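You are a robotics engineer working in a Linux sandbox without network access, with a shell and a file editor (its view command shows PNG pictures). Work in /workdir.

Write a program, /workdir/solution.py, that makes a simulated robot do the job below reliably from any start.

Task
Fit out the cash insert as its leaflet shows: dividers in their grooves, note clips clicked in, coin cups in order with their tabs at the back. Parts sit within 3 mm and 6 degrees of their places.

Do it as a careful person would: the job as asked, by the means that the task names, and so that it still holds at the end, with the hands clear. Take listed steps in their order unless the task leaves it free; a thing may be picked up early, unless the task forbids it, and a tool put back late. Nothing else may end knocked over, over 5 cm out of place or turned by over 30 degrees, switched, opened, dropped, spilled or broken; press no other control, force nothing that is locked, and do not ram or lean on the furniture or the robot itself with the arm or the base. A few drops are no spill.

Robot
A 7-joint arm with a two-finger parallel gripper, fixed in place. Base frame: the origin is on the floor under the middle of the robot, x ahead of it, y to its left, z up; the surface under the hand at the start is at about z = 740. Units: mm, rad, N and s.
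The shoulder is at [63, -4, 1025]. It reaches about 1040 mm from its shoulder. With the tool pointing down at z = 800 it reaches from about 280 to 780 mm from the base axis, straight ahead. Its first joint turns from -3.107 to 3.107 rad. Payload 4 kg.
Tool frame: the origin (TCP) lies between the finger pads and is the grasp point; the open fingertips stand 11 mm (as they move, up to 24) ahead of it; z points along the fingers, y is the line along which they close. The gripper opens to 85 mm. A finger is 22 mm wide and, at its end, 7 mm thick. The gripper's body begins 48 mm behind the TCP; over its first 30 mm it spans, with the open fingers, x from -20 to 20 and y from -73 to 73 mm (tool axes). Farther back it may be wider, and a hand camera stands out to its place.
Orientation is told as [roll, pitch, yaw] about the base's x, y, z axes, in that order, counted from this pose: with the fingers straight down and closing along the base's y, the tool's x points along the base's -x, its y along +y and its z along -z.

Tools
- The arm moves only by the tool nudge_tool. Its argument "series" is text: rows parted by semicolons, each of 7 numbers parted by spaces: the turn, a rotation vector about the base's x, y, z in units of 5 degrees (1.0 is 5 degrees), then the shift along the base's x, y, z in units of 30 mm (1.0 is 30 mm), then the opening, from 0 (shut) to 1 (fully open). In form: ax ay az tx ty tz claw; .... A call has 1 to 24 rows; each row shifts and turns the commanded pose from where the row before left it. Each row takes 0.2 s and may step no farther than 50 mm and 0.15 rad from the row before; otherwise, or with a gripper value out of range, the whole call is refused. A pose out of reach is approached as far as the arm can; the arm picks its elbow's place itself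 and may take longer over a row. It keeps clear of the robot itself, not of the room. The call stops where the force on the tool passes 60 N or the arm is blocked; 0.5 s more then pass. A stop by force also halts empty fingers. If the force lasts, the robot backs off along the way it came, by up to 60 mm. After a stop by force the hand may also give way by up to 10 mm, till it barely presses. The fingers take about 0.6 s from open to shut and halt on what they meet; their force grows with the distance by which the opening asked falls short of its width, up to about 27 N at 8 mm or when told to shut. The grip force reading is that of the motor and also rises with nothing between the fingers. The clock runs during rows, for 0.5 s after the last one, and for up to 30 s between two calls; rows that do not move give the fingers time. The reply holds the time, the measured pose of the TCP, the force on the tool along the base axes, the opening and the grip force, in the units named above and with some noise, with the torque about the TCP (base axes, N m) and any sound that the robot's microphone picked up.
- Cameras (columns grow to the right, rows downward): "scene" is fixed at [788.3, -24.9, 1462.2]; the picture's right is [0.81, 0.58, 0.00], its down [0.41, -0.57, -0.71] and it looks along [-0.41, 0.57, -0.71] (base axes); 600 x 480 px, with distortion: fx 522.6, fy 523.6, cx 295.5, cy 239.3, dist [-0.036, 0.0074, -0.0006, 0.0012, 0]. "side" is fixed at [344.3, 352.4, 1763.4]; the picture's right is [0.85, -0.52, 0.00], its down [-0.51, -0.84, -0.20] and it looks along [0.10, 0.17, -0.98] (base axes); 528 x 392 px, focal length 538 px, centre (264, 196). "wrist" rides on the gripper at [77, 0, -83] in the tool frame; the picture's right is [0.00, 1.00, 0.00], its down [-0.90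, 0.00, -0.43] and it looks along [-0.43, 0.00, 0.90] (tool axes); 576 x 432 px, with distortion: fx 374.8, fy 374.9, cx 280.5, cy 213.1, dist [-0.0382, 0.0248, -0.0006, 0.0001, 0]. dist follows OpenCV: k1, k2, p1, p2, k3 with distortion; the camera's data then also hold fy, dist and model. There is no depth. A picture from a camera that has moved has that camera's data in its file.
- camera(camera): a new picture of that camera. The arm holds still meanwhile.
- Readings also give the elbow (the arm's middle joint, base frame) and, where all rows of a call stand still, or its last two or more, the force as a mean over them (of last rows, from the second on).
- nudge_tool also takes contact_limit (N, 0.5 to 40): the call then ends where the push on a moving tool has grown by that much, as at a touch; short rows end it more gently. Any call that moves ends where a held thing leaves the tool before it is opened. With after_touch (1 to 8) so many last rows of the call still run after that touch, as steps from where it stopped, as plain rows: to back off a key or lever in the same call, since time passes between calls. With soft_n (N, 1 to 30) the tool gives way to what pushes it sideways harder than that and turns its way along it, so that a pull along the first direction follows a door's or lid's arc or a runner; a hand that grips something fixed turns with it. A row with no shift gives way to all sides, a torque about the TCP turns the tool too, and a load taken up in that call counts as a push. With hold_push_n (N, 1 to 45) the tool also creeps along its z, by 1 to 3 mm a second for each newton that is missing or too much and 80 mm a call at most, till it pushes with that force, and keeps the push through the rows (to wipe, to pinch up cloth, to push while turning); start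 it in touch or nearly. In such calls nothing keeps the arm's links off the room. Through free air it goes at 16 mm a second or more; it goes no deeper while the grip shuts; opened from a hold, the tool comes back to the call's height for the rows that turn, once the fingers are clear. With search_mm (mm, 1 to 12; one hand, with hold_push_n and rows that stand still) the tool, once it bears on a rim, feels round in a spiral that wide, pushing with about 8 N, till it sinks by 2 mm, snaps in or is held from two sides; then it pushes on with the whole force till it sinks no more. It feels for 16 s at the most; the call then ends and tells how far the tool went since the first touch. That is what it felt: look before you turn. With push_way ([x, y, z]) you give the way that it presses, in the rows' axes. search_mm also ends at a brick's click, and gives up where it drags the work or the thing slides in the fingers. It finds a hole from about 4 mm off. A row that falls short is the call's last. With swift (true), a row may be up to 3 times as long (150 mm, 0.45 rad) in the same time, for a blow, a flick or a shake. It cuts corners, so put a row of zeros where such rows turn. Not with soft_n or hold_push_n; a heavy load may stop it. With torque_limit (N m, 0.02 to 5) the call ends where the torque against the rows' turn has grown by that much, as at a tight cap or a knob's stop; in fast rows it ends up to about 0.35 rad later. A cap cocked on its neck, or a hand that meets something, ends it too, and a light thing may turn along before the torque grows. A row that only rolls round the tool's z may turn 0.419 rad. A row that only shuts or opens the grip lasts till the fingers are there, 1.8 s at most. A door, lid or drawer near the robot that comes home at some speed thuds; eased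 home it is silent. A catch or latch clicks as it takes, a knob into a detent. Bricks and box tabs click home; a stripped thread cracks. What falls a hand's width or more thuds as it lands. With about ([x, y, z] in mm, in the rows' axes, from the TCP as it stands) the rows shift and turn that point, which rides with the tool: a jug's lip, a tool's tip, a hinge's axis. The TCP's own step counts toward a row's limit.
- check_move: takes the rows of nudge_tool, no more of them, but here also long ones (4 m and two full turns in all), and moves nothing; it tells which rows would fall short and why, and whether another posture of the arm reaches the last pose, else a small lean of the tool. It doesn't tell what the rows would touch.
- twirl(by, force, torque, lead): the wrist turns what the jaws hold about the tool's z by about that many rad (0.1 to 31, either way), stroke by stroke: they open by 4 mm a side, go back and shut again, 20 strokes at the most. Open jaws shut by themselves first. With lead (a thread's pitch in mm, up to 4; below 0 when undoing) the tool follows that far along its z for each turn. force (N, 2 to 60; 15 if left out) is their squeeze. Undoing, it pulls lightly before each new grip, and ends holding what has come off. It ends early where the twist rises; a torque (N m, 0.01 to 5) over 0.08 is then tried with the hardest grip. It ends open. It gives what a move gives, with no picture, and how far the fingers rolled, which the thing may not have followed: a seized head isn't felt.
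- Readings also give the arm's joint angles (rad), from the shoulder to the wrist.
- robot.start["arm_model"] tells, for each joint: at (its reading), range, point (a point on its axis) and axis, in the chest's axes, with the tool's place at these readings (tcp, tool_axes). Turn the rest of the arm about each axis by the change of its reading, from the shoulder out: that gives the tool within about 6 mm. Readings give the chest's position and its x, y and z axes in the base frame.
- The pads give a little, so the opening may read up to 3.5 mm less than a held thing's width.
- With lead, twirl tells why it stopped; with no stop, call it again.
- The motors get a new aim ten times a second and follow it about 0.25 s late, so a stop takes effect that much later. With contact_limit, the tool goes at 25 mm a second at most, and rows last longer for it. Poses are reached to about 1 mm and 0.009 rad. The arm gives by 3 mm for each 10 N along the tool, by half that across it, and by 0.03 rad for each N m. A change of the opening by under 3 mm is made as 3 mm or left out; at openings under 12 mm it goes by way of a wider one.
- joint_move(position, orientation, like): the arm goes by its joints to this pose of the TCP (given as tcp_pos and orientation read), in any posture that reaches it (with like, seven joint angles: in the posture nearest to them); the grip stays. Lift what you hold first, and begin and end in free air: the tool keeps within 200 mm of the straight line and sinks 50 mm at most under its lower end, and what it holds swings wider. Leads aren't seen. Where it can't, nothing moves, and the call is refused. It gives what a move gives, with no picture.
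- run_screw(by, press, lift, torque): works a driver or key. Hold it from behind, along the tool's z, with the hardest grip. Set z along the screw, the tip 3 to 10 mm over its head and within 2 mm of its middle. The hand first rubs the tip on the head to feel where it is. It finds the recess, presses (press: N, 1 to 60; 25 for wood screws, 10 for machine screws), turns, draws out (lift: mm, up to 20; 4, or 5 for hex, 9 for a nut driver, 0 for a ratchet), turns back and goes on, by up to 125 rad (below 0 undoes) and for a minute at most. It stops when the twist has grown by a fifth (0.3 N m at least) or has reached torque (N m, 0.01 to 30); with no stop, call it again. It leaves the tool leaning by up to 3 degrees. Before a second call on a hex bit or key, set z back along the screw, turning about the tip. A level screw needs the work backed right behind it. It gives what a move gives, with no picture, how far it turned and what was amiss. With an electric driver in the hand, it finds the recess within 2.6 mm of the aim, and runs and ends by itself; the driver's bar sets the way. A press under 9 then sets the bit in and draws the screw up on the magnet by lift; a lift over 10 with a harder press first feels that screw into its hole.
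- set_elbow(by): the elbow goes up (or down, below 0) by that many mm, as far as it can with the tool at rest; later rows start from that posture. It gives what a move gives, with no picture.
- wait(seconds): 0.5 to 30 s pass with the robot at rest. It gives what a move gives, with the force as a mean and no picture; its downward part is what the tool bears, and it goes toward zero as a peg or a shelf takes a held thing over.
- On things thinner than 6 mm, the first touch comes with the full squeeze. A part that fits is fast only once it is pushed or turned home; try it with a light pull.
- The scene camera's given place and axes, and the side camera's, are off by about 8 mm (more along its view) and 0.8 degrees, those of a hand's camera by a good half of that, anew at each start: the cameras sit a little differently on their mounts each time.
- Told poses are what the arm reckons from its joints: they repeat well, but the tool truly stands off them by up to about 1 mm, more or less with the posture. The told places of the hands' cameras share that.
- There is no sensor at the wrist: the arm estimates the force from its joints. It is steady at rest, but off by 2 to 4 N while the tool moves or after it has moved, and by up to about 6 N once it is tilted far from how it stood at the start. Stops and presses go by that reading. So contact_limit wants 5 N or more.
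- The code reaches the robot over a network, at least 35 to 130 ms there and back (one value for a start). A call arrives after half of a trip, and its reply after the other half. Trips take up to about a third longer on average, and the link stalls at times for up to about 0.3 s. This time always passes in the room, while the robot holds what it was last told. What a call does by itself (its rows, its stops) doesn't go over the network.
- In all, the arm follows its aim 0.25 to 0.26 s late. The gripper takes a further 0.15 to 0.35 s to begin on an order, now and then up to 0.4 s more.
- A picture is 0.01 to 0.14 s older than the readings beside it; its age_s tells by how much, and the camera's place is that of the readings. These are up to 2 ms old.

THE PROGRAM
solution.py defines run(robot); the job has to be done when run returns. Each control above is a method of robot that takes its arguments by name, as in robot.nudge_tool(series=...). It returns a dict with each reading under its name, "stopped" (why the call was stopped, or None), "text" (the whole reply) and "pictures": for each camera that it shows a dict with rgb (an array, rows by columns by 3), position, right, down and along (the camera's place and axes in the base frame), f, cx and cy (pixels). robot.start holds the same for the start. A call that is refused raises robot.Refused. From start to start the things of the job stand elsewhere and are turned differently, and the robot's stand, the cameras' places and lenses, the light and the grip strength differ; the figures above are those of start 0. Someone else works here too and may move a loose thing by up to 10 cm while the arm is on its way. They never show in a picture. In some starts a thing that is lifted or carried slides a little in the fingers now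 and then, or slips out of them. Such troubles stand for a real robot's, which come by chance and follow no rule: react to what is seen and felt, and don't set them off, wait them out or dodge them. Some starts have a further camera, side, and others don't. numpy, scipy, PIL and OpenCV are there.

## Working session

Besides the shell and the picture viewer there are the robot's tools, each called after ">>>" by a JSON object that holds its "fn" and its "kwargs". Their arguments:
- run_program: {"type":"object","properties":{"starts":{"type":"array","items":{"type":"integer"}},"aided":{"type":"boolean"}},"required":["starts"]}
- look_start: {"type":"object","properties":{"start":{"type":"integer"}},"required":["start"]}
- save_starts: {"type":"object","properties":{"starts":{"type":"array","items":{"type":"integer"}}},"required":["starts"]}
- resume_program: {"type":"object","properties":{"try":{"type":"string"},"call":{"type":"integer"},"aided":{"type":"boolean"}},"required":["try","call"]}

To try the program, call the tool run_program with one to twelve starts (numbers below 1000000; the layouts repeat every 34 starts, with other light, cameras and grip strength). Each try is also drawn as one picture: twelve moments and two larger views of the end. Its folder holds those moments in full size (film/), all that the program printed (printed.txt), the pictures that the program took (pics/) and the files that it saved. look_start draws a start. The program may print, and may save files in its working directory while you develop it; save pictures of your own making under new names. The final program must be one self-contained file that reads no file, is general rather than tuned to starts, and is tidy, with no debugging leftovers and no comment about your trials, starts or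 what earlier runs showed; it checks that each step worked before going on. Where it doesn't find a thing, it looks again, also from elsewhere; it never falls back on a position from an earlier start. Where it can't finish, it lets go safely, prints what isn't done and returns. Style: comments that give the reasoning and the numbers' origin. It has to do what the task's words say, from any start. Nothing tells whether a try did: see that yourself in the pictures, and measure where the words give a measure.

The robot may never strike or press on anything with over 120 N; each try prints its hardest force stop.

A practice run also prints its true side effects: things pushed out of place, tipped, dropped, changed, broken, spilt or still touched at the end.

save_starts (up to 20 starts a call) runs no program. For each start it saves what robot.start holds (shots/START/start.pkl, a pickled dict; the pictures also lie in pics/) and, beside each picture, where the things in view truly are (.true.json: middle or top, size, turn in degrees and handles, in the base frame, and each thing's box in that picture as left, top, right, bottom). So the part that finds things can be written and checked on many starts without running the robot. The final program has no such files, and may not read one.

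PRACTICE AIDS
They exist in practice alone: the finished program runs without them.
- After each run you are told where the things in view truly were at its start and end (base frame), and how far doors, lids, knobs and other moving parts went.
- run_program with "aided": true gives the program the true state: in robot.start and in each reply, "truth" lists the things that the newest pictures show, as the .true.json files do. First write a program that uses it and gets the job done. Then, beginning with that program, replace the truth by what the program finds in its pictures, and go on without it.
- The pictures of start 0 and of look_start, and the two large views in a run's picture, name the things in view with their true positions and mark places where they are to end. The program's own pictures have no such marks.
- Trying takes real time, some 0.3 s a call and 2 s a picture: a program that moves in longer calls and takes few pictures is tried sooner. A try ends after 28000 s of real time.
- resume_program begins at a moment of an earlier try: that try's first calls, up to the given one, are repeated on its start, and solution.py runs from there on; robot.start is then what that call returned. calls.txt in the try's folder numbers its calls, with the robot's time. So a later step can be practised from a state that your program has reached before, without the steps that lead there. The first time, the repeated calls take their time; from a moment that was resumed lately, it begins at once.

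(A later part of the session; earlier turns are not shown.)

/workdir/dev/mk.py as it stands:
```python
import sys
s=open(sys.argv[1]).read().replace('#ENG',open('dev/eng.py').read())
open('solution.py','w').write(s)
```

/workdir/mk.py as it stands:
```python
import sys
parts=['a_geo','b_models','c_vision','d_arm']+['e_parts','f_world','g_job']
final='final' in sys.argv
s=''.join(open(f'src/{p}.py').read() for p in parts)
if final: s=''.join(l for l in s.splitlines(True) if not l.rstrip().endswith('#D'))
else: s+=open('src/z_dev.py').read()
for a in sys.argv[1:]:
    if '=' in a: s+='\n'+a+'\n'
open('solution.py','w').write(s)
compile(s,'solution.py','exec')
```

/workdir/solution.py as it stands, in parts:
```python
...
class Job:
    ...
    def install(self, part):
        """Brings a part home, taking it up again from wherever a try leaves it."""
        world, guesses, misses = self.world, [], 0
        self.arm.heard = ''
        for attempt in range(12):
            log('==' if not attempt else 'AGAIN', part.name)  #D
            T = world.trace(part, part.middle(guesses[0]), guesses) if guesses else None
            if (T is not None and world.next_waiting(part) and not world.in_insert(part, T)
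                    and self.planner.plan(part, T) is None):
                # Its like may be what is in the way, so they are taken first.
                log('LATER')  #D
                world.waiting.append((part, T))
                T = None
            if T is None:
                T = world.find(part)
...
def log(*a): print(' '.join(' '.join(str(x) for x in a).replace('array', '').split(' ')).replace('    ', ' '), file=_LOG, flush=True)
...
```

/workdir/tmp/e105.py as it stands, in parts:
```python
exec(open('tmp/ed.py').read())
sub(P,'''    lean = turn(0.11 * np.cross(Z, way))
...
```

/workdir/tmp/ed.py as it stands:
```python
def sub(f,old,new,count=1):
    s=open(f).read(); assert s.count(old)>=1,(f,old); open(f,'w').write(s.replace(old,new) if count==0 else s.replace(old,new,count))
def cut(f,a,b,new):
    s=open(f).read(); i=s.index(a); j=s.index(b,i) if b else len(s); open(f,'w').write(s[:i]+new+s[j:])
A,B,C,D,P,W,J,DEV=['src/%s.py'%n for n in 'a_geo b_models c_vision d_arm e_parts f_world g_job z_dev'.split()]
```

```bash
cd /workdir; cat src/a_geo.py src/b_models.py src/d_arm.py
```

```text
"""Fits out the cash insert as its leaflet shows: dividers, note clips, coin cups.

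Every thing is known by a small model of convex solids. A coarse search over colour maps
proposes poses, and fitting the model's edges to the wrist pictures makes them exact.
Lengths are mm, angles rad, forces N. A pose is a 4 x 4 matrix. A thing's own frame has
x to the right, y to the back and z up, as it sits in the insert.
"""
from collections import namedtuple
from itertools import product

import cv2
import numpy as np
from numpy.linalg import inv
from scipy.ndimage import gaussian_filter
from scipy.spatial.transform import Rotation


# ---------------------------------------------------------------- poses

X, Y, Z = np.eye(3)


def turn(vector):
    return Rotation.from_rotvec(vector).as_matrix()


def turn_vector(R):
    return Rotation.from_matrix(R).as_rotvec()


def pose(R=np.eye(3), t=(0, 0, 0)):
    T = np.eye(4)
    T[:3, :3], T[:3, 3] = R, t
    return T


def apply(T, points):
    return np.asarray(points, float) @ T[:3, :3].T + T[:3, 3]


def nudge(v):
    """The pose of a shift v[:3] and a turn v[3:]."""
    return pose(turn(v[3:]), v[:3])


def shifted(T, by):
    return pose(T[:3, :3], T[:3, 3] + by)


def raised(T, by):
    return shifted(T, (0, 0, by))


def apart(A, B):
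    """Distance and angle between two poses."""
    return (np.linalg.norm(A[:3, 3] - B[:3, 3]),
            np.linalg.norm(turn_vector(A[:3, :3].T @ B[:3, :3])))


def level(T, height):
    return pose(turn([0, 0, np.arctan2(T[1, 0], T[0, 0])]), (*T[:2, 3], height))


def unit(vectors):
    return vectors / np.linalg.norm(vectors, axis=-1, keepdims=True)


def wrap(angle):
    return (angle + np.pi) % (2 * np.pi) - np.pi


# ---------------------------------------------------------------- models

class Solid:
    """A convex solid between two rings of corners."""

    def __init__(self, lower, upper, colour, edges=True):
        lower, upper = np.array(lower, float), np.array(upper, float)
        self.corners = np.vstack([lower, upper])
        self.colour = colour
        sides = list(zip(lower, np.roll(lower, -1, 0), upper))
        self.planes = []
        for a, b, c in [lower[:3], upper[:3]] + sides:
            normal = np.cross(b - a, c - a)
            normal *= np.sign(normal @ (a - self.corners.mean(0))) / np.linalg.norm(normal)
            self.planes.append([*normal, normal @ a])
        rings = [e for ring in (lower, upper) for e in zip(ring, np.roll(ring, -1, 0))]
        self.edges = rings + list(zip(lower, upper)) if edges else []

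    def faces_at(self, point):
        """The normals of the two faces that meet at a point of an edge."""
        planes = np.array(self.planes)
        return planes[np.argsort(np.abs(planes @ [*point, -1]))[:2], :3]


def box(x, y, z, colour, edges=True):
    ring = [(x[0], y[0]), (x[1], y[0]), (x[1], y[1]), (x[0], y[1])]
    return Solid([(*p, z[0]) for p in ring], [(*p, z[1]) for p in ring], colour, edges)


def prism(half_width, outline, colour, edges=True):
    """An outline in y and z, drawn out along x."""
    return Solid([(-half_width, *p) for p in outline], [(half_width, *p) for p in outline],
                 colour, edges)


def rounded(y, z, cut):
    """A rectangle with its corners cut."""
    return [(y[0] + cut, z[0]), (y[1] - cut, z[0]), (y[1], z[0] + cut), (y[1], z[1] - cut),
            (y[1] - cut, z[1]), (y[0] + cut, z[1]), (y[0], z[1] - cut), (y[0], z[0] + cut)]


class Shape:
    """Solids, with points spread along their edges.

    Light comes from above, so walls are darker than tops by the share that shade tells.
    Edges no higher than foot are left out.
    """

    def __init__(self, solids, spacing=3.0, shade=0.5, foot=-np.inf):
        self.shade = shade
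        most = max(len(s.planes) for s in solids)
        self.planes = np.array([s.planes + s.planes[:1] * (most - len(s.planes))
                                for s in solids], np.float32)
        self.colours = np.array([s.colour for s in solids], float)
        self.corners = np.vstack([s.corners for s in solids])
        self.low, self.high = self.corners.min(0), self.corners.max(0)
        self.middle = (self.low + self.high) / 2
        self.radius = np.linalg.norm(self.corners, axis=1).max()
        points, ways, faces = [], [], []
        for solid in solids:
            for a, b in solid.edges:
                length = np.linalg.norm(b - a)
                if length <= 2.5 or max(a[2], b[2]) <= foot:
                    continue
                count = max(int(5 / spacing), int(length / spacing))
                points += [a + (b - a) * (k + 0.5) / count for k in range(count)]
                ways += [(b - a) / length] * count
                faces += [solid.faces_at((a + b) / 2)] * count
        self.points, self.ways, self.faces = np.array(points), np.array(ways), np.array(faces)

    def distance(self, points):
        """About how far points lie outside the shape; below 0 inside."""
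        planes = self.planes.transpose(1, 0, 2)
        beyond = planes[..., :3] @ np.asarray(points, np.float32).T - planes[..., 3:]
        return beyond.max(0).min(0)

    def cast(self, origin, rays):
        """Which rays pass near the shape; their depth, normal and colour where they hit."""
        normals = self.planes[..., :3]
        with np.errstate(divide='ignore', invalid='ignore'):
            a, b = (self.low - origin) / rays, (self.high - origin) / rays
            near = np.flatnonzero(np.minimum(a, b).max(1) <= np.maximum(a, b).min(1))
            slope = normals.transpose(1, 0, 2) @ rays[near].astype(np.float32).T
            depth = (self.planes[..., 3] - normals @ origin.astype(np.float32)).T[..., None] / slope
        entries = np.where(slope < 0, depth, -np.inf)
        enter, leave = entries.max(0), np.where(slope >= 0, depth, np.inf).min(0)
        enter[(enter > leave) | (enter <= 0)] = np.inf
        solid, ray = enter.argmin(0), np.arange(len(near))
        face = entries[:, solid, ray].argmax(0)
        return near, enter[solid, ray], normals[solid, face], self.colours[solid]


# Colours are RGB of faces that look up, in a picture balanced so that the insert is DARK.
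DARK, CREAM, BENCH, TRAY = (88, 87, 87), (205, 200, 180), (135, 155, 138), (122, 124, 128)
STEEL, ORANGE, HIDDEN = (205, 205, 200), (220, 125, 60), (np.nan,) * 3
# The leaflet's order of the cups, from left to right.
CUP_COLOURS = {'white': (205, 202, 190), 'yellow': (190, 150, 25), 'green': (50, 125, 60),
               'blue': (50, 95, 165), 'red': (165, 45, 45)}

# The sizes below are those of the things themselves, measured in close wrist pictures.
GROOVES = [66.5 * k for k in (-1, 0, 1)]
SOCKETS = [66.55 * k for k in (-1.5, -0.5, 0.5, 1.5)]
BAYS = [53.2 * k for k in (-2, -1, 0, 1, 2)]
FLOOR, RAIL = 6.0, 40.0     # the insert's floor and its back rail, above the bench
TRAY_FLOOR = 4.0


def insert_shape():
    """The insert; its origin is on the bench under its middle."""
    solids = [box((-138, 138), (-123.4, 126.5), (0, FLOOR), DARK),
              box((-138, 138), (-126, -123.4), (0, 34), CREAM),
              box((-138, 138), (-123.4, -118.7), (0, 30), DARK),
              box((-133.2, 133.2), (-44.1, -36.8), (0, 32), DARK),
              box((-138, 138), (99.6, 109), (0, RAIL), DARK),
              box((-138, 138), (117.4, 126.5), (0, RAIL), DARK)]
    xs = [-138] + [x + side for x in SOCKETS for side in (-7.2, 7.2)] + [138]
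    solids += [box(x, (109, 117.4), (0, RAIL), DARK) for x in zip(xs[::2], xs[1::2])]
    solids += [box((x - 7.2, x + 7.2), (109, 117.4), (0, 28), (44, 43, 43), False)
               for x in SOCKETS]
    solids += [box((x + 25.8, x + 27.4), (-118.7, -44.1), (0, 12.8), DARK) for x in BAYS[:-1]]
    for side in (-1, 1):
        solids.append(box((side * 133.15, side * 137.85), (-123.4, 99.6), (0, RAIL), DARK))
        solids += [box((x + side * 3.7, x + side * 5.25), y, (0, 32.3), DARK)
                   for x in GROOVES for y in ((-36.8, -30.3), (93.1, 99.6))]
    # Where its walls meet the bench, a shadow some 3 mm wide would be taken for the edge.
    return Shape(solids, foot=FLOOR)


def rack_shape():
    """The tray of the dividers and clips; its origin is on the bench under the clips' shelf."""
    solids = [box((-85, 85), (-130, 190), (0, TRAY_FLOOR), TRAY),
              box((-80, 80), (-12, 12), (0, 38), TRAY)]
    solids += [box(x, (-130, 190), (0, 12), TRAY) for x in ((-85, -82), (82, 85))]
    solids += [box((-85, 85), y, (0, 12), TRAY) for y in ((-130, -127), (187, 190))]
    solids += [box((x - 4, x + 4), (y - 7, y + 7), (0, 16), TRAY)
               for x in (-48, 0, 48) for y in (65, 150)]
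    return Shape(solids, foot=TRAY_FLOOR)


def cup_shape(colour):
    """A cup with slightly flaring walls and its tab; the origin is under its middle."""
    solids = [box((-22, 22), (-33, 33), (0, 2), tuple(0.8 * c for c in colour), False),
              box((-16.6, 16.6), (32.6, 35.2), (29, 50), colour)]
    rings = ((22.7, 34.4, 0), (24.75, 36, 30))
    for s in (-1, 1):
        solids.append(Solid(*[[(s * x, 2 - y, z), (s * x, y - 2, z), (s * (x - 2.6), y - 2, z),
                               (s * (x - 2.6), 2 - y, z)] for x, y, z in rings], colour))
        solids.append(Solid(*[[(2 - x, s * y, z), (x - 2, s * y, z), (x - 2, s * (y - 2.6), z),
                               (2 - x, s * (y - 2.6), z)] for x, y, z in rings], colour))
    return Shape(solids, 2.0)


INSERT, RACK = insert_shape(), rack_shape()
# A divider's origin is the middle of its lower edge.
DIVIDER = Shape([prism(1.41, [(67.5, 0), (67.5, 36), (45.3, 50), (-45.3, 50), (-67.5, 36),
                              (-67.5, 0)], STEEL)], 1.6)
# A clip's origin is the middle of its head's underside, where the peg begins.
# Only the outlines of its head, peg and roller are used: the wires glint, and edges are round.
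CLIP = Shape([prism(11.4, rounded((-9.8, 9.8), (0, 17.5), 1), ORANGE),
              box((-6.6, 6.6), (-3.6, 3.6), (-7.8, 0), ORANGE),
              prism(10.5, rounded((-81.8, -74.8), (-29, -22), 2), ORANGE)], 1.5, shade=0)
CUP_BODY = Shape([box((-24, 24), (-35, 35), (0, 30), DARK),
                  box((-17, 17), (32, 35), (30, 50), DARK)])


def fingertip(width):
    """How far the fingertips stand ahead of the TCP: 24 mm shut, 11 mm open."""
    share = width / 85
    return 24.3 - 13.3 * (0.75 * share ** 2 + 0.25 * share ** 6)


def fingers(gap, *rings):
    """Both fingers in the tool frame, between cross-sections of half width, thickness and z."""
    def ring(side, x, thick, z):
        inner, outer = side * gap / 2, side * (gap / 2 + thick)
        return [(-x, inner, z), (x, inner, z), (x, outer, z), (-x, outer, z)]
    return [Solid(*[ring(side, *sizes) for sizes in rings], HIDDEN) for side in (-1, 1)]


def finger_mask(width):
    """The fingers, a little too large: what they cover in a picture is not used."""
    tip = fingertip(width)
    return Shape(fingers(width - 1.4, (12.5, 11, tip + 1.5), (12.5, 21, tip - 37))
                 + fingers(width - 1.4, (16, 31, tip - 35), (22, 61, tip - 80)), 50)


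def hand_points(width, opening):
    """Points on the outline of the hand and its camera, as it closes from opening on width.

    The 2 mm next to the part are left out, and the last 3 mm of the tips, which may touch.
    """
    tip, stroke = fingertip(width), (opening - width) / 2 - 2
    pads = fingers(width + 4, (11, 7 + stroke, tip - 3), (11, 12.5 + stroke, tip - 37))
    rest = fingers(opening, (16, 24, tip - 37), (20, 31, -48)) + [
        box((-20, 20), (-50, 50), (-78, -48), HIDDEN),
        box((-45, 45), (-45, 45), (-160, -78), HIDDEN),
        box((55, 97), (-45, 45), (-110, -75), HIDDEN)]
    return np.vstack([Shape(pads, 2.5).points, Shape(rest, 6).points])


# ---------------------------------------------------------------- the arm

# Fingers down, closing along x, with the wrist camera on the side of +y.
DOWN = np.array([[0, 1.0, 0], [1, 0, 0], [0, 0, -1]])
CAMERA_AT, CAMERA_LOOKS = np.array([77, 0, -83.0]), np.array([-0.43, 0, 0.903])
STRAIGHT_DOWN = 0.44    # the lean of the hand at which its camera looks straight down
# From the arm's model: the wrist's centre lies 309.5 mm behind the TCP.
WRIST, UPPER_ARM, FOREARM = (0, 0, -309.5), 420, 315


def hand(yaw, lean):
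    """The hand with its camera on the back side of a thing at yaw, leaning its tips that way."""
    return turn([0, 0, yaw]) @ turn([lean, 0, 0]) @ DOWN


def withdrawn(tool, by):
    """The tool drawn back as steeply upward as the faces of its fingers allow."""
    return shifted(tool, by * unit((0, 0, 1) - tool[2, 1] * tool[:3, 1]))


class Arm:
    def __init__(self, robot):
        self.robot, self.now = robot, robot.start
        self.shoulder = np.add(robot.start['arm_model']['point'][1], robot.start['chest position'])
        self.opening = 85.0
        self.mount, self.gain = np.eye(4), 1.0
        self.heard = ''

    @property
    def tool(self):
        R = Rotation.from_euler('xyz', self.now['orientation']).as_matrix()
        return pose(R @ np.diag([-1.0, 1, -1]), self.now['tcp_pos'])

    @property
    def width(self):
        return self.now['grip_width']

    def reaches(self, T):
        """Whether the arm gets there with its elbow up, and no joint close to its limit."""
        span = apply(T, WRIST) - self.shoulder
        length, way = np.linalg.norm(span), unit(span)
        if not 255 < length < 715:
            return False
        along = (length ** 2 + UPPER_ARM ** 2 - FOREARM ** 2) / (2 * length)
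        elbow = along * way + np.sqrt(UPPER_ARM ** 2 - along ** 2) * unit((0, 0, 1) - way[2] * way)
        return (span - elbow) @ T[:3, 2] > FOREARM * np.cos(1.96) and abs(self.spin(T)) < 2.9

    def outward(self, point):
        """The yaw at which a thing at this point has its back away from the robot."""
        x, y = point[:2] - self.shoulder[:2]
        return np.arctan2(-x, y)

    def spin(self, T):
        """How far the camera's side of the hand is turned from outward."""
        return wrap(np.arctan2(T[1, 1], T[0, 1]) - self.outward(T[:3, 3]))

    def move(self, *goals, step=45, opening=None, rest=1, **options):
        """Goes in straight lines through the goals, then rests so many rows.

        Gives the reason for a stop, or None.
        """
        if opening is not None:
            self.opening = opening
        rows, at = [], self.tool
        for goal in goals:
            shift, spin = goal[:3, 3] - at[:3, 3], turn_vector(goal[:3, :3] @ at[:3, :3].T)
            count = int(max(np.linalg.norm(shift) / step, np.linalg.norm(spin) / 0.14)) + 1
            rows += [np.r_[spin / np.radians(5), shift / 30] / count] * count
            at = goal
        rows += [np.zeros(6)] * rest
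        for first in range(0, len(rows), 24):
            series = '; '.join(' '.join(f'{v:.4f}' for v in (*row, self.opening / 85))
                               for row in rows[first:first + 24])
            self.now = self.robot.nudge_tool(series=series, **options)
            self.heard += str(self.now.get('heard', ''))
            if self.now['stopped']:
                break
        return self.now['stopped']

    def rise(self, by, **options):
        return self.move(raised(self.tool, by), **options)

    def unwind(self):
        """Takes the posture with the elbow up and the wrist unwound.

        That may swing the hand about, so it is done high up and near the robot.
        """
        yaw = self.outward(self.tool[:3, 3])
        place = self.shoulder + turn([0, 0, yaw]) @ (0, 450, 80)
        self.rise(np.clip(place[2] - self.tool[2, 3], 0, 100), rest=0)
        self.move(pose(self.tool[:3, :3], place))
        angles = Rotation.from_matrix(hand(yaw, 0.3) @ np.diag([-1.0, 1, -1])).as_euler('xyz')
        try:
            self.now = self.robot.joint_move(position=place.tolist(), orientation=angles.tolist(),
                                             like=[yaw + np.pi / 2, 0.2, 0, 1.6, 0, 1.0, 0])
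        except self.robot.Refused:
            self.now = self.robot.set_elbow(by=200)
        log('UNWIND', self.now['joint angles'])  #D

    def way_to(self, goal, height):
        """The poses on the way to goal, with the TCP at least at this height between them."""
        here = self.tool
        start, end = (raised(T, max(0, height - T[2, 3])) for T in (here, goal))
        way = [start] if start[2, 3] > here[2, 3] + 3 else []
        # The last joint ends where the camera faces the robot, so the hand never turns through
        # there: half way it has the mean of its two turns, counted from outward.
        spins, middle = (self.spin(start), self.spin(end)), (start[:3, 3] + end[:3, 3]) / 2
        if abs(spins[0] - spins[1]) > 2:
            way.append(pose(hand(self.outward(middle) + np.mean(spins), 0.2), middle))
        return way + ([end, goal] if end[2, 3] > goal[2, 3] else [goal])

    def travel(self, goal, height, **options):
        """Goes to goal at this height or above, unwinding if need be; tells if it arrived."""
        if self.move(*self.way_to(goal, height), **options):
            return False
        if not self.at(goal):
            log('fell short', apart(self.tool, goal), self.now['text'][:300])  #D
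            self.unwind()
            self.move(*self.way_to(goal, height), **options)
        return self.at(goal)

    @property
    def twisted(self):
        """With the shoulder or the wrist turned over, joints soon run into their limits."""
        angles = self.now['joint angles']
        return angles[1] < -0.05 or angles[5] < 0 and abs(angles[4]) > 1.4

    def at(self, goal):
        distance, angle = apart(self.tool, goal)
        return distance < 5 and angle < 0.05

    def viewpoint(self, point, distance, spin=0.0, lean=STRAIGHT_DOWN, roll=0.0):
        """A pose in reach from which the camera sees point; spin is counted from outward."""
        facing = turn([0, 0, self.outward(point)]) @ turn([0, roll, 0])
        for further in np.arange(0, 0.8, 0.05):
            R = facing @ turn([further, 0, 0]) @ hand(spin, lean)
            T = pose(R, point - R @ (CAMERA_AT + distance * CAMERA_LOOKS))
            if self.reaches(T):
                break
        return T

    def look(self):
        picture = self.robot.camera(camera='wrist')['pictures']['wrist']
        return View(picture, self.mount, self.gain, [(finger_mask(self.width), self.tool)])
```

```bash
cd /workdir; cat src/c_vision.py
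```

```text
# ---------------------------------------------------------------- seeing

class View:
    """A picture with its camera. mount corrects the told camera pose, gain the colours."""

    def __init__(self, picture, mount=np.eye(4), gain=1.0, fingers=()):
        self.image = cv2.GaussianBlur(picture['rgb'].astype(np.float32), (0, 0), 0.6)
        self.image *= np.float32(gain)
        u, _, vt = np.linalg.svd(np.array([picture['right'], picture['down'], picture['along']]).T)
        self.camera = pose(u @ vt, picture['position']) @ mount
        self.focal = np.array([picture['f'], picture.get('fy', picture['f'])])
        self.centre = np.array([picture['cx'], picture['cy']])
        self.dist = np.array(picture.get('dist', np.zeros(5)), float)
        self.fingers = list(fingers)

    def pixel(self, points):
        """Pixels of points given in the camera's frame."""
        z = np.maximum(points[..., 2], 1.0)
        x, y = points[..., 0] / z, points[..., 1] / z
        k1, k2, p1, p2, k3 = self.dist
        r = np.minimum(x * x + y * y, 2.0)
        g = 1 + r * (k1 + r * (k2 + r * k3))
        bent = [x * g + 2 * p1 * x * y + p2 * (r + 2 * x * x),
                y * g + 2 * p2 * x * y + p1 * (r + 2 * y * y)]
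        return np.stack(bent, -1) * self.focal + self.centre

    def project(self, points):
        return self.pixel(apply(inv(self.camera), points))

    def colours(self, points):
        """The picture's colours at rows and columns of points."""
        return cv2.remap(self.image, np.float32(self.project(points)), None, cv2.INTER_LINEAR,
                         borderMode=cv2.BORDER_REPLICATE)

    def shows(self, points):
        """Which points lie within the picture."""
        pixels = self.project(points)
        return ((pixels > 0) & (pixels < self.image.shape[1::-1])).all(-1)

    def off_centre(self, width):
        """How far along the tool's y the fingers seem to stand: each is the other's mirror image."""
        tool, shifts = self.fingers[0][1], np.arange(-35, 36)
        y, z = np.meshgrid(width / 2 + np.arange(-4, 12, 0.1), fingertip(width) - np.arange(2, 20))
        faces = [apply(tool, np.dstack([np.full(y.shape, 11), side * y, z])) for side in (-1, 1)]
        left, right = (np.abs(np.diff(np.log(self.colours(face).mean(2) + 10))) for face in faces)
        return 0.1 / 2 * max(shifts, key=lambda shift: np.sum(right * np.roll(left, shift, 1)))

    def render(self, rays, scene, ground):
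        """Depth and colour along rays."""
        depth = np.full(len(rays), np.inf)
        colour = np.tile(np.array(ground, float), (len(rays), 1))
        for shape, T in scene + self.fingers:
            M = inv(T) @ self.camera
            ray, hit, normal, paint = shape.cast(M[:3, 3], rays @ M[:3, :3].T)
            first = hit < depth[ray]
            depth[ray[first]] = hit[first]
            steep = 1 - np.clip(normal[first] @ T[2, :3], 0, 1)
            colour[ray[first]] = paint[first] * (1 - shape.shade * steep)[:, None]
        return depth, colour

    def rays(self, spacing):
        """A grid of rays over the picture."""
        rows, columns = np.mgrid[spacing / 2:self.image.shape[0]:spacing,
                                 spacing / 2:self.image.shape[1]:spacing]
        pixels = np.dstack([columns, rows]) - 0.5
        rays = np.dstack([(pixels - self.centre) / self.focal + 1e-6, np.ones(rows.shape)])
        rays[..., :2] += (pixels - self.pixel(rays)) / self.focal
        return rays

    def depths(self, rays, scene):
        return self.render(rays.reshape(-1, 3), scene, BENCH)[0].reshape(rays.shape[:-1])

    def unexplained(self, paint, scene):
        """A map by paint, with NaN on the fingers and on known things of that paint.

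        Also gives how far each pixel sees before it meets a known thing.
        """
        rays = self.rays(3)
        depth, colour = self.render(rays.reshape(-1, 3), scene, DARK)
        colour = colour.reshape(rays.shape).astype(np.float32)
        alike = cv2.dilate(np.float32(paint(np.nan_to_num(colour)) > 0.25), np.ones((3, 3)))
        known, depth = (cv2.resize(small, self.image.shape[1::-1], interpolation=cv2.INTER_NEAREST)
                        for small in (alike + np.isnan(colour[..., 0]), depth.reshape(alike.shape)))
        return np.float32(np.where(known > 0, np.nan, paint(self.image))), np.float32(depth)

    def surface(self, shape, T):
        """Points spread over what shows of a shape, and up to 3 pixels beyond its outline."""
        rays = self.rays(1.5)
        fingers, depth = self.depths(rays, []), self.depths(rays, [(shape, T)])
        depth = cv2.erode(np.where(depth < fingers, depth, 1e6), np.ones((5, 5)))
        shows = depth < np.minimum(fingers, 1e6)
        # OpenCV samples fewer than 32767 points at a time.
        return apply(self.camera, rays[shows] * depth[shows, None])[::shows.sum() // 30000 + 1]

    def edges(self, shape, T, others, ground):
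        """The shape's edge points that should show a clean step of colour.

        Gives the points, their pixels, the pixel direction across each edge and the step.
        """
        M = inv(self.camera) @ T
        Q = apply(M, shape.points)
        uv = self.pixel(Q)
        along = self.pixel(Q + 0.5 * shape.ways @ M[:3, :3].T) - uv
        length = np.linalg.norm(along, axis=1)
        limit = np.array(self.image.shape[1::-1]) - 5
        i = np.flatnonzero((Q[:, 2] > 30) & (uv > 4).all(1) & (uv < limit).all(1)
                           & (length * Q[:, 2] / self.focal[0] > 0.15))
        across = np.c_[-along[i, 1], along[i, 0]] / length[i, None]
        aside = np.c_[across / self.focal, np.zeros(len(i))]
        # Four rays astride the edge: the outer ones show whether another edge is too near.
        rays = np.vstack([Q[i] / Q[i, 2:] + gap * aside for gap in (-1.5, -0.05, 0.05, 1.5)])
        depth, colour = self.render(rays, [(shape, T)] + others, ground)
        depth, colour = depth.reshape(4, -1), colour.reshape(4, -1, 3)
        before, size, after = np.linalg.norm(np.diff(colour, axis=0), axis=2)
        clean = ((np.abs(depth[1:3].min(0) - Q[i, 2]) < 0.7)
                 & (size > 0.11 * np.linalg.norm(colour[1] + colour[2], axis=1))
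                 & (before < 0.3 * size) & (after < 0.3 * size))
        step = (colour[2] - colour[1])[clean] / size[clean, None]
        return apply(T, shape.points[i[clean]]), uv[i[clean]], across[clean], step

    def measure(self, shape, T, others, ground, reach):
        """Looks reach pixels to either side of each edge point for steps of its colour.

        Gives the points, how their pixels move with them, and for every half pixel across
        the edge how firmly a step lies there (0 to 1) and where exactly.
        """
        points, uv, across, step = self.edges(shape, T, others, ground)
        s = np.arange(-reach - 1.5, reach + 1.6, 0.5)
        if not len(points):
            return points, points, *np.zeros((2, 0, len(s) - 6))
        profile = 0
        for aside in (-1.2, 0, 1.2):
            at = (uv + aside * across[:, ::-1] * (1, -1))[:, None] + s[:, None] * across[:, None]
            profile += cv2.remap(self.image, at.astype(np.float32), None, cv2.INTER_CUBIC,
                                 borderMode=cv2.BORDER_REPLICATE) / 3
        slope = np.einsum('nsc,nc->ns', profile[:, 2:] - profile[:, :-2], step)
        a, b, c = slope[:, 1:-3], slope[:, 2:-2], slope[:, 3:-1]
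        # Grain makes steps of some 2 % of the brightness; one of 4 % counts half.
        contrast = np.maximum(b, 0) / (np.linalg.norm(profile[:, 3:-3], axis=2) + 40)
        firm = ((b >= a) & (b > c)) * contrast ** 2 / (contrast ** 2 + 0.04 ** 2)
        where = s[3:-3] + np.clip(0.25 * (a - c) / np.minimum(a - 2 * b + c, -1e-6), -0.25, 0.25)
        pull = np.stack([((self.project(points + 0.01 * e) - uv) * across).sum(1) / 0.01
                         for e in np.eye(3)], 1)
        return points, pull, firm, where


def lines_of(image):
    """Each pixel's edge as a complex number, of size up to 1 and at twice the edge's angle.

    So it doesn't matter which side is the brighter one.
    """
    image = np.log(image + 30)
    slope = cv2.Sobel(image, -1, 1, 0) + 1j * cv2.Sobel(image, -1, 0, 1)
    return (slope ** 2).sum(2) / ((np.abs(slope) ** 2).sum(2) + 0.15)


def sample(lines, pixels):
    if not pixels.size:
        return np.zeros(pixels.shape[:-1])
    at = pixels.reshape(-1, *pixels.shape[-2:]).astype(np.float32)
    both = cv2.remap(np.dstack([lines.real, lines.imag]), at, None, cv2.INTER_LINEAR)
    return (both @ [1, 1j]).reshape(pixels.shape[:-1])


def jacobian(points, pull, frame):
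    """Pixel offsets for each of the six small motions of a frame."""
    pull = pull @ frame[:3, :3]
    return np.c_[pull, np.cross(apply(inv(frame), points), pull)]


TRIALS = np.random.default_rng(0).normal(size=(3000, 6)) * np.linspace(0, 1, 3000)[:, None] ** 0.3


def pair(J, firm, where, reach, stiffness, change=0.0):
    """Picks the step in the picture that belongs to each edge point; gives offsets and weights.

    Walls have edges side by side, so the nearest step is often the wrong one. Instead, many
    small motions of the whole shape are tried, and the one that meets the most steps decides.
    """
    blur = max(0.8, reach / 7)
    row, expected = np.arange(len(J)), np.zeros(len(J))
    if reach > 2 and len(J):
        s = np.arange(firm.shape[1]) / 2
        support = np.minimum(firm @ np.exp(-0.5 * ((s - s[:, None]) / blur) ** 2), 1)
        likely = inv(J.T @ J / len(J) / (reach / 3) ** 2 + np.diag(stiffness))
        motions = TRIALS @ np.linalg.cholesky(likely).T
        columns = np.clip(np.rint(2 * (motions @ J.T + reach)), 0, len(s) - 1).astype(int)
        votes = support[row, columns].sum(1) - 0.5 * (change + motions) ** 2 @ stiffness
        expected = J @ motions[votes.argmax()]
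    weight = firm / (1 + ((where - expected[:, None]) / (1.5 * blur)) ** 2) ** 2
    best = weight.argmax(1)
    return where[row, best], weight[row, best]


def fit(views, shape, start, spread, others=(), ground=TRAY, reaches=(8, 4, 2, 2), frame=None):
    """Fits a shape's edges to the views; gives its pose and the share of edges that agree.

    spread is how far the pose may be off in each of the six motions of frame.
    """
    frame = start if frame is None else frame
    stiffness = 1 / np.array(spread, float) ** 2
    change, T, weight = np.zeros(6), start, []
    for reach in reaches:
        found = zip(*[view.measure(shape, T, list(others), ground, reach) for view in views])
        points, pull, firm, where = map(np.concatenate, found)
        J = jacobian(points, pull, frame @ nudge(change))
        offset, weight = pair(J, firm, where, reach, stiffness, change)
        change += np.linalg.solve(J.T @ (J * weight[:, None]) + np.diag(stiffness),
                                  J.T @ (weight * offset) - stiffness * change)
        T = frame @ nudge(change) @ inv(frame) @ start
    return T, np.sum(weight) / (len(weight) + 8)


def surest(fits):
    return max(fits, key=lambda found: found[1], default=(None, 0))


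def best_fit(views, shape, starts, *args, **kwargs):
    return surest(fit(views, shape, start, *args, **kwargs) for start in starts)


def calibrate(views, start):
    """Finds the wrist camera's true mount and the insert's pose together.

    The mount is off by some 5 mm and 0.01 rad; each arm pose by about 0.2 mm more.
    """
    told = [view.camera for view in views]
    stiffness = 1 / np.r_[[5] * 3, [0.01] * 3, 30, 30, 0.5, 1e-4, 1e-4, 1,
                          ([0.2] * 3 + [5e-4] * 3) * len(views)] ** 2
    x = np.zeros(len(stiffness))
    loose = 1 / np.array([8, 8, 8, 0.01, 0.01, 0.02]) ** 2
    for reach in (20, 12, 6, 4, 2, 2):
        H, g, T = np.diag(stiffness), -stiffness * x, start @ nudge(x[6:12])
        for k, view in enumerate(views):
            own = slice(12 + 6 * k, 18 + 6 * k)
            view.camera = told[k] @ nudge(x[:6]) @ nudge(x[own])
            points, pull, firm, where = view.measure(INSERT, T, [], BENCH, reach)
            J = np.zeros((len(points), len(x)))
            J[:, :6] = J[:, own] = -jacobian(points, pull, view.camera)
            J[:, 6:12] = jacobian(points, pull, T)
            offset, weight = pair(J[:, 6:12], firm, where, reach, loose)
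            H += J.T @ (J * weight[:, None])
            g += J.T @ (weight * offset)
        x += np.linalg.solve(H, g)
    return nudge(x[:6]), start @ nudge(x[6:12])


def grid(radius, cell):
    """The points of a level square round the origin."""
    line = cell * np.arange(-round(radius / cell), round(radius / cell) + 1.0)
    return np.stack(np.meshgrid(line, line, [0.0]), -1)[:, :, 0]


def peaks(score, rest, ground, count, extent):
    """The best poses with their scores; score maps the ground for each yaw of the pose rest.

    Peaks within extent of a better one belong to the same thing.
    """
    poses = [pose(turn([0, 0, k * np.pi / 36])) @ rest for k in range(72)]
    best, which = np.full(ground.shape[:2], -np.inf), np.zeros(ground.shape[:2], int)
    for k, T in enumerate(poses):
        scores = score(T)
        which[scores > best] = k
        best = np.maximum(best, scores)
    found = []
    while len(found) < count and best.max() > 0.06:
        i = np.unravel_index(best.argmax(), best.shape)
        T = shifted(poses[which[i]], ground[i])
        found.append((T, best[i]))
        best[(np.abs((ground - ground[i]) @ T[:3, :3]) < extent).all(2)] = -np.inf
    return found


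def search_lines(view, shape, height, centre, radius, count):
    """Coarse poses of a large thing, by the directions of its level edges at about this height."""
    ground, size = grid(radius, 2.5) + centre, round(shape.radius / 5)
    laid = view.colours(ground + (0, 0, height))
    lines = np.complex64(gaussian_filter(lines_of(laid), 1.5)[::2, ::2])
    flat = (shape.ways[:, 2] == 0) & (shape.points[:, 2] > FLOOR)

    def score(T):
        x, y, _ = np.int32(np.rint(apply(T, shape.points[flat]) / 5) + size).T
        kernel = np.zeros((2 * size + 1,) * 2, np.complex64)
        kernel[y, x] = (apply(T, shape.ways[flat]) @ [1j, -1, 0]) ** 2
        return sum(cv2.filter2D(part(lines), -1, part(kernel), borderType=cv2.BORDER_CONSTANT)
                   for part in (np.real, np.imag)) / np.count_nonzero(kernel)

    return peaks(score, np.eye(4), ground[::2, ::2], count, 40)


def search_colour(views, maps, body, rest, heights, centre, radius, count):
    """Coarse poses of a part that stands within radius of centre, each with a score up to 1.

    The maps tell from 0 to 1 how much each pixel of a view looks like the part. Laid onto
    level planes at the given heights, the least of all maps is high only where the part can be.
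    Its cross-sections are slid over these: inside should be high, a ring round it low.
    """
    ground, patch = grid(radius, 2) + centre, grid(body.radius + 12, 2)
    planes = [np.nan_to_num(np.fmin.reduce(
        [cv2.remap(picture, np.float32(view.project(ground + (0, 0, z))), None, cv2.INTER_LINEAR,
                   borderValue=np.nan) for view, picture in zip(views, maps)]), nan=0.2)
              for z in heights]

    def score(T):
        outside = [body.distance(apply(inv(T), patch.reshape(-1, 3) + z * Z)) > 1 for z in heights]
        away = np.array([cv2.distanceTransform(np.uint8(o).reshape(patch.shape[:2]), cv2.DIST_L2, 3)
                         for o in outside])
        inside, ring = away == 0, (away > 1.5) & (away < 5)
        kernels = np.float32(inside / inside.sum() - ring / ring.sum())
        return sum(cv2.filter2D(plane, -1, kernel, borderType=cv2.BORDER_REPLICATE)
                   for plane, kernel in zip(planes, kernels))

    return peaks(score, rest, ground, count, np.maximum(20, (body.high - body.low) / 3))


class Tumble:
    """Looks for a thing that may lie in any way, by the contrast across its outline.

    Each view's map is drawn out along its rays through a block of cells; lengths are in cells.
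    """

    CELL, SIZE = 2.0, (140, 140, 60)

    def __init__(self, views, paint, body, scene, centre):
        self.corner = centre - self.CELL * np.array([self.SIZE[0] / 2, self.SIZE[1] / 2, 4])
        self.blocks = np.array([self.block(view, paint, scene) for view in views])
        self.cameras = [(view.camera[:3, 3] - self.corner) / self.CELL for view in views]
        some = np.linspace(0, len(body.points) - 1, 150).astype(int)
        self.middle, self.faces = body.middle, body.faces[some]
        self.points = (body.points[some] - body.middle) / self.CELL

    def block(self, view, paint, scene):
        cells = np.indices(self.SIZE).reshape(3, -1).T
        Q = apply(inv(view.camera), self.corner + self.CELL * cells)
        at = np.float32(view.pixel(Q)).reshape(self.SIZE[0], -1, 2)
        value, depth = (cv2.remap(picture, at, None, cv2.INTER_NEAREST, borderValue=np.nan).ravel()
                        for picture in view.unexplained(paint, scene))
        # Faces in shade count in full. What can't be seen counts a little, as it may be the thing.
        seen = (Q[:, 2] < depth + 2) & np.isfinite(value)
        return np.float32(np.where(seen, np.minimum(2.5 * value, 1), 0.3)).reshape(self.SIZE)

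    def score(self, blocks, gap, R, t):
        """The mean contrast, gap inside and outside the outline, for many poses."""
        out = gap * unit(self.faces.sum(1))
        at = np.float32(R) @ np.float32([self.points - out, self.points + out]).reshape(-1, 3).T
        at = np.int32(at + np.float32(t[..., None] + 0.5)).transpose(1, 0, 2)
        cells = np.ravel_multi_index(at, self.SIZE, mode='clip').reshape(len(t), 2, -1)
        total = 0
        for block, camera in zip(blocks, self.cameras):
            look = np.einsum('nij,ni->nj', R, camera - t)
            outline = (look @ self.faces[:, 0].T) * (look @ self.faces[:, 1].T) < 0
            inside, outside = block.ravel()[cells].transpose(1, 0, 2)
            total += ((inside - outside) * outline).sum(1) / outline.sum(1)
        return total / len(blocks)

    def poses(self, count, throws=30000):
        """Throws the thing at random onto the cells that all views agree on; the best throws
        are then improved by ever smaller random steps. Gives unlike poses with their scores."""
        rng = np.random.default_rng(0)
        chance = np.float64(self.blocks.min(0).ravel()) ** 8 + 1e-12
        chance /= chance.sum()
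        cells = np.unravel_index(rng.choice(chance.size, throws, p=chance), self.SIZE)
        R = Rotation.random(throws, rng).as_matrix()
        within = rng.choice(self.points, throws) * rng.random((throws, 1)) ** 0.3
        t = np.transpose(cells) - np.einsum('nij,nj->ni', R, within)
        radius = np.linalg.norm(self.points, axis=1).mean()
        for blur, keep in ((2.5, 1500), (1.4, 500), (0.7, 200)):
            blocks = gaussian_filter(self.blocks, (0, blur, blur, blur))
            scores = self.score(blocks, 1.2 * blur, R, t)
            best = np.argsort(-scores)[:keep]
            R, t, scores = R[best], t[best], scores[best]
            for _ in range(100):
                step = blur * rng.normal(size=(keep, 6)) * rng.random((keep, 1))
                R_new, t_new = R @ turn(step[:, 3:] * 2 / radius), t + step[:, :3]
                new = self.score(blocks, 1.2 * blur, R_new, t_new)
                up = new > scores
                R[up], t[up], scores[up] = R_new[up], t_new[up], new[up]
        found = []
        for i in np.argsort(-scores):
            T = pose(R[i], self.corner + self.CELL * t[i])
            if all(np.greater(apart(T, other), (10, 0.3)).any() for other, _ in found):
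                found.append((T, scores[i]))
        return [(T @ pose(t=-self.middle), score) for T, score in found[:count]]


def paleness(image):
    """Steel and white are bright even in their weakest colour, and a little warm in tint.

    The trays are bluish and the bench is green. Thin rims are widened a little.
    """
    r, g, b = np.log(cv2.GaussianBlur(image, (0, 0), 0.8) + 10).transpose(2, 0, 1)
    least = cv2.dilate(image.min(2), np.ones((2, 2)))
    terms = [np.log(least / 70 + 1e-3) / 1.2, (0.09 - np.abs(g - (r + b) / 2)) / 0.04,
             (r - b + 0.04) / 0.04, (0.3 - r + b) / 0.1]
    return np.clip(terms, 0, 1).prod(0)


def ridges(image):
    """Thin bright lines of any tint, such as rims. Broad white things, like paper, don't count."""
    least = np.log(image.min(2) + 10)
    ridge = cv2.dilate(cv2.morphologyEx(least, cv2.MORPH_TOPHAT, np.ones((9, 9))), np.ones((2, 2)))
    return np.clip(ridge / 0.35, 0, 1) * np.clip((least - np.log(90)) / 0.4, 0, 1)


def hue_of(degrees, saturation):
    """A map of one hue. Ratios of the colours are used, as they don't change with the light."""
    def paint(image):
        r, g, b = np.log(image + 10).transpose(2, 0, 1)
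        tint = (r - g) / 2 ** 0.5 + 1j * (r + g - 2 * b) / 6 ** 0.5
        off = np.angle(tint * np.exp(-1j * np.radians(degrees))) / np.radians(14)
        return np.clip(3 * np.abs(tint) / saturation - 1, 0, 1) * np.exp(-off ** 4)
    return paint


def orangeness(image):
    """Glare drives the red of a clip's top to the picture's limit and leaves it a pale yellow."""
    r, _, b = np.log(image + 10).transpose(2, 0, 1)
    glare = (r > r.max() - 0.04) * np.clip((r - b - 0.12) / 0.08, 0, 1)
    return np.maximum(hue_of(59, 0.55)(image), glare)
```

```bash
cd /workdir; cp -r src src_v6; python3 - <<'E'
exec(open('tmp/ed.py').read())
sub(J,"""        for attempt in range(12):
            log('==' if not attempt else 'AGAIN', part.name)  #D
""","""        for _ in range(12):
            log('==' if not _ else 'AGAIN', part.name)  #D
""")
E
python3 mk.py DROP=0.35 EARLY=0.3 "KINDS='clip cup'"; tail -5 solution.py
```

```text
DROP=0.35

EARLY=0.3

KINDS='clip cup'
```

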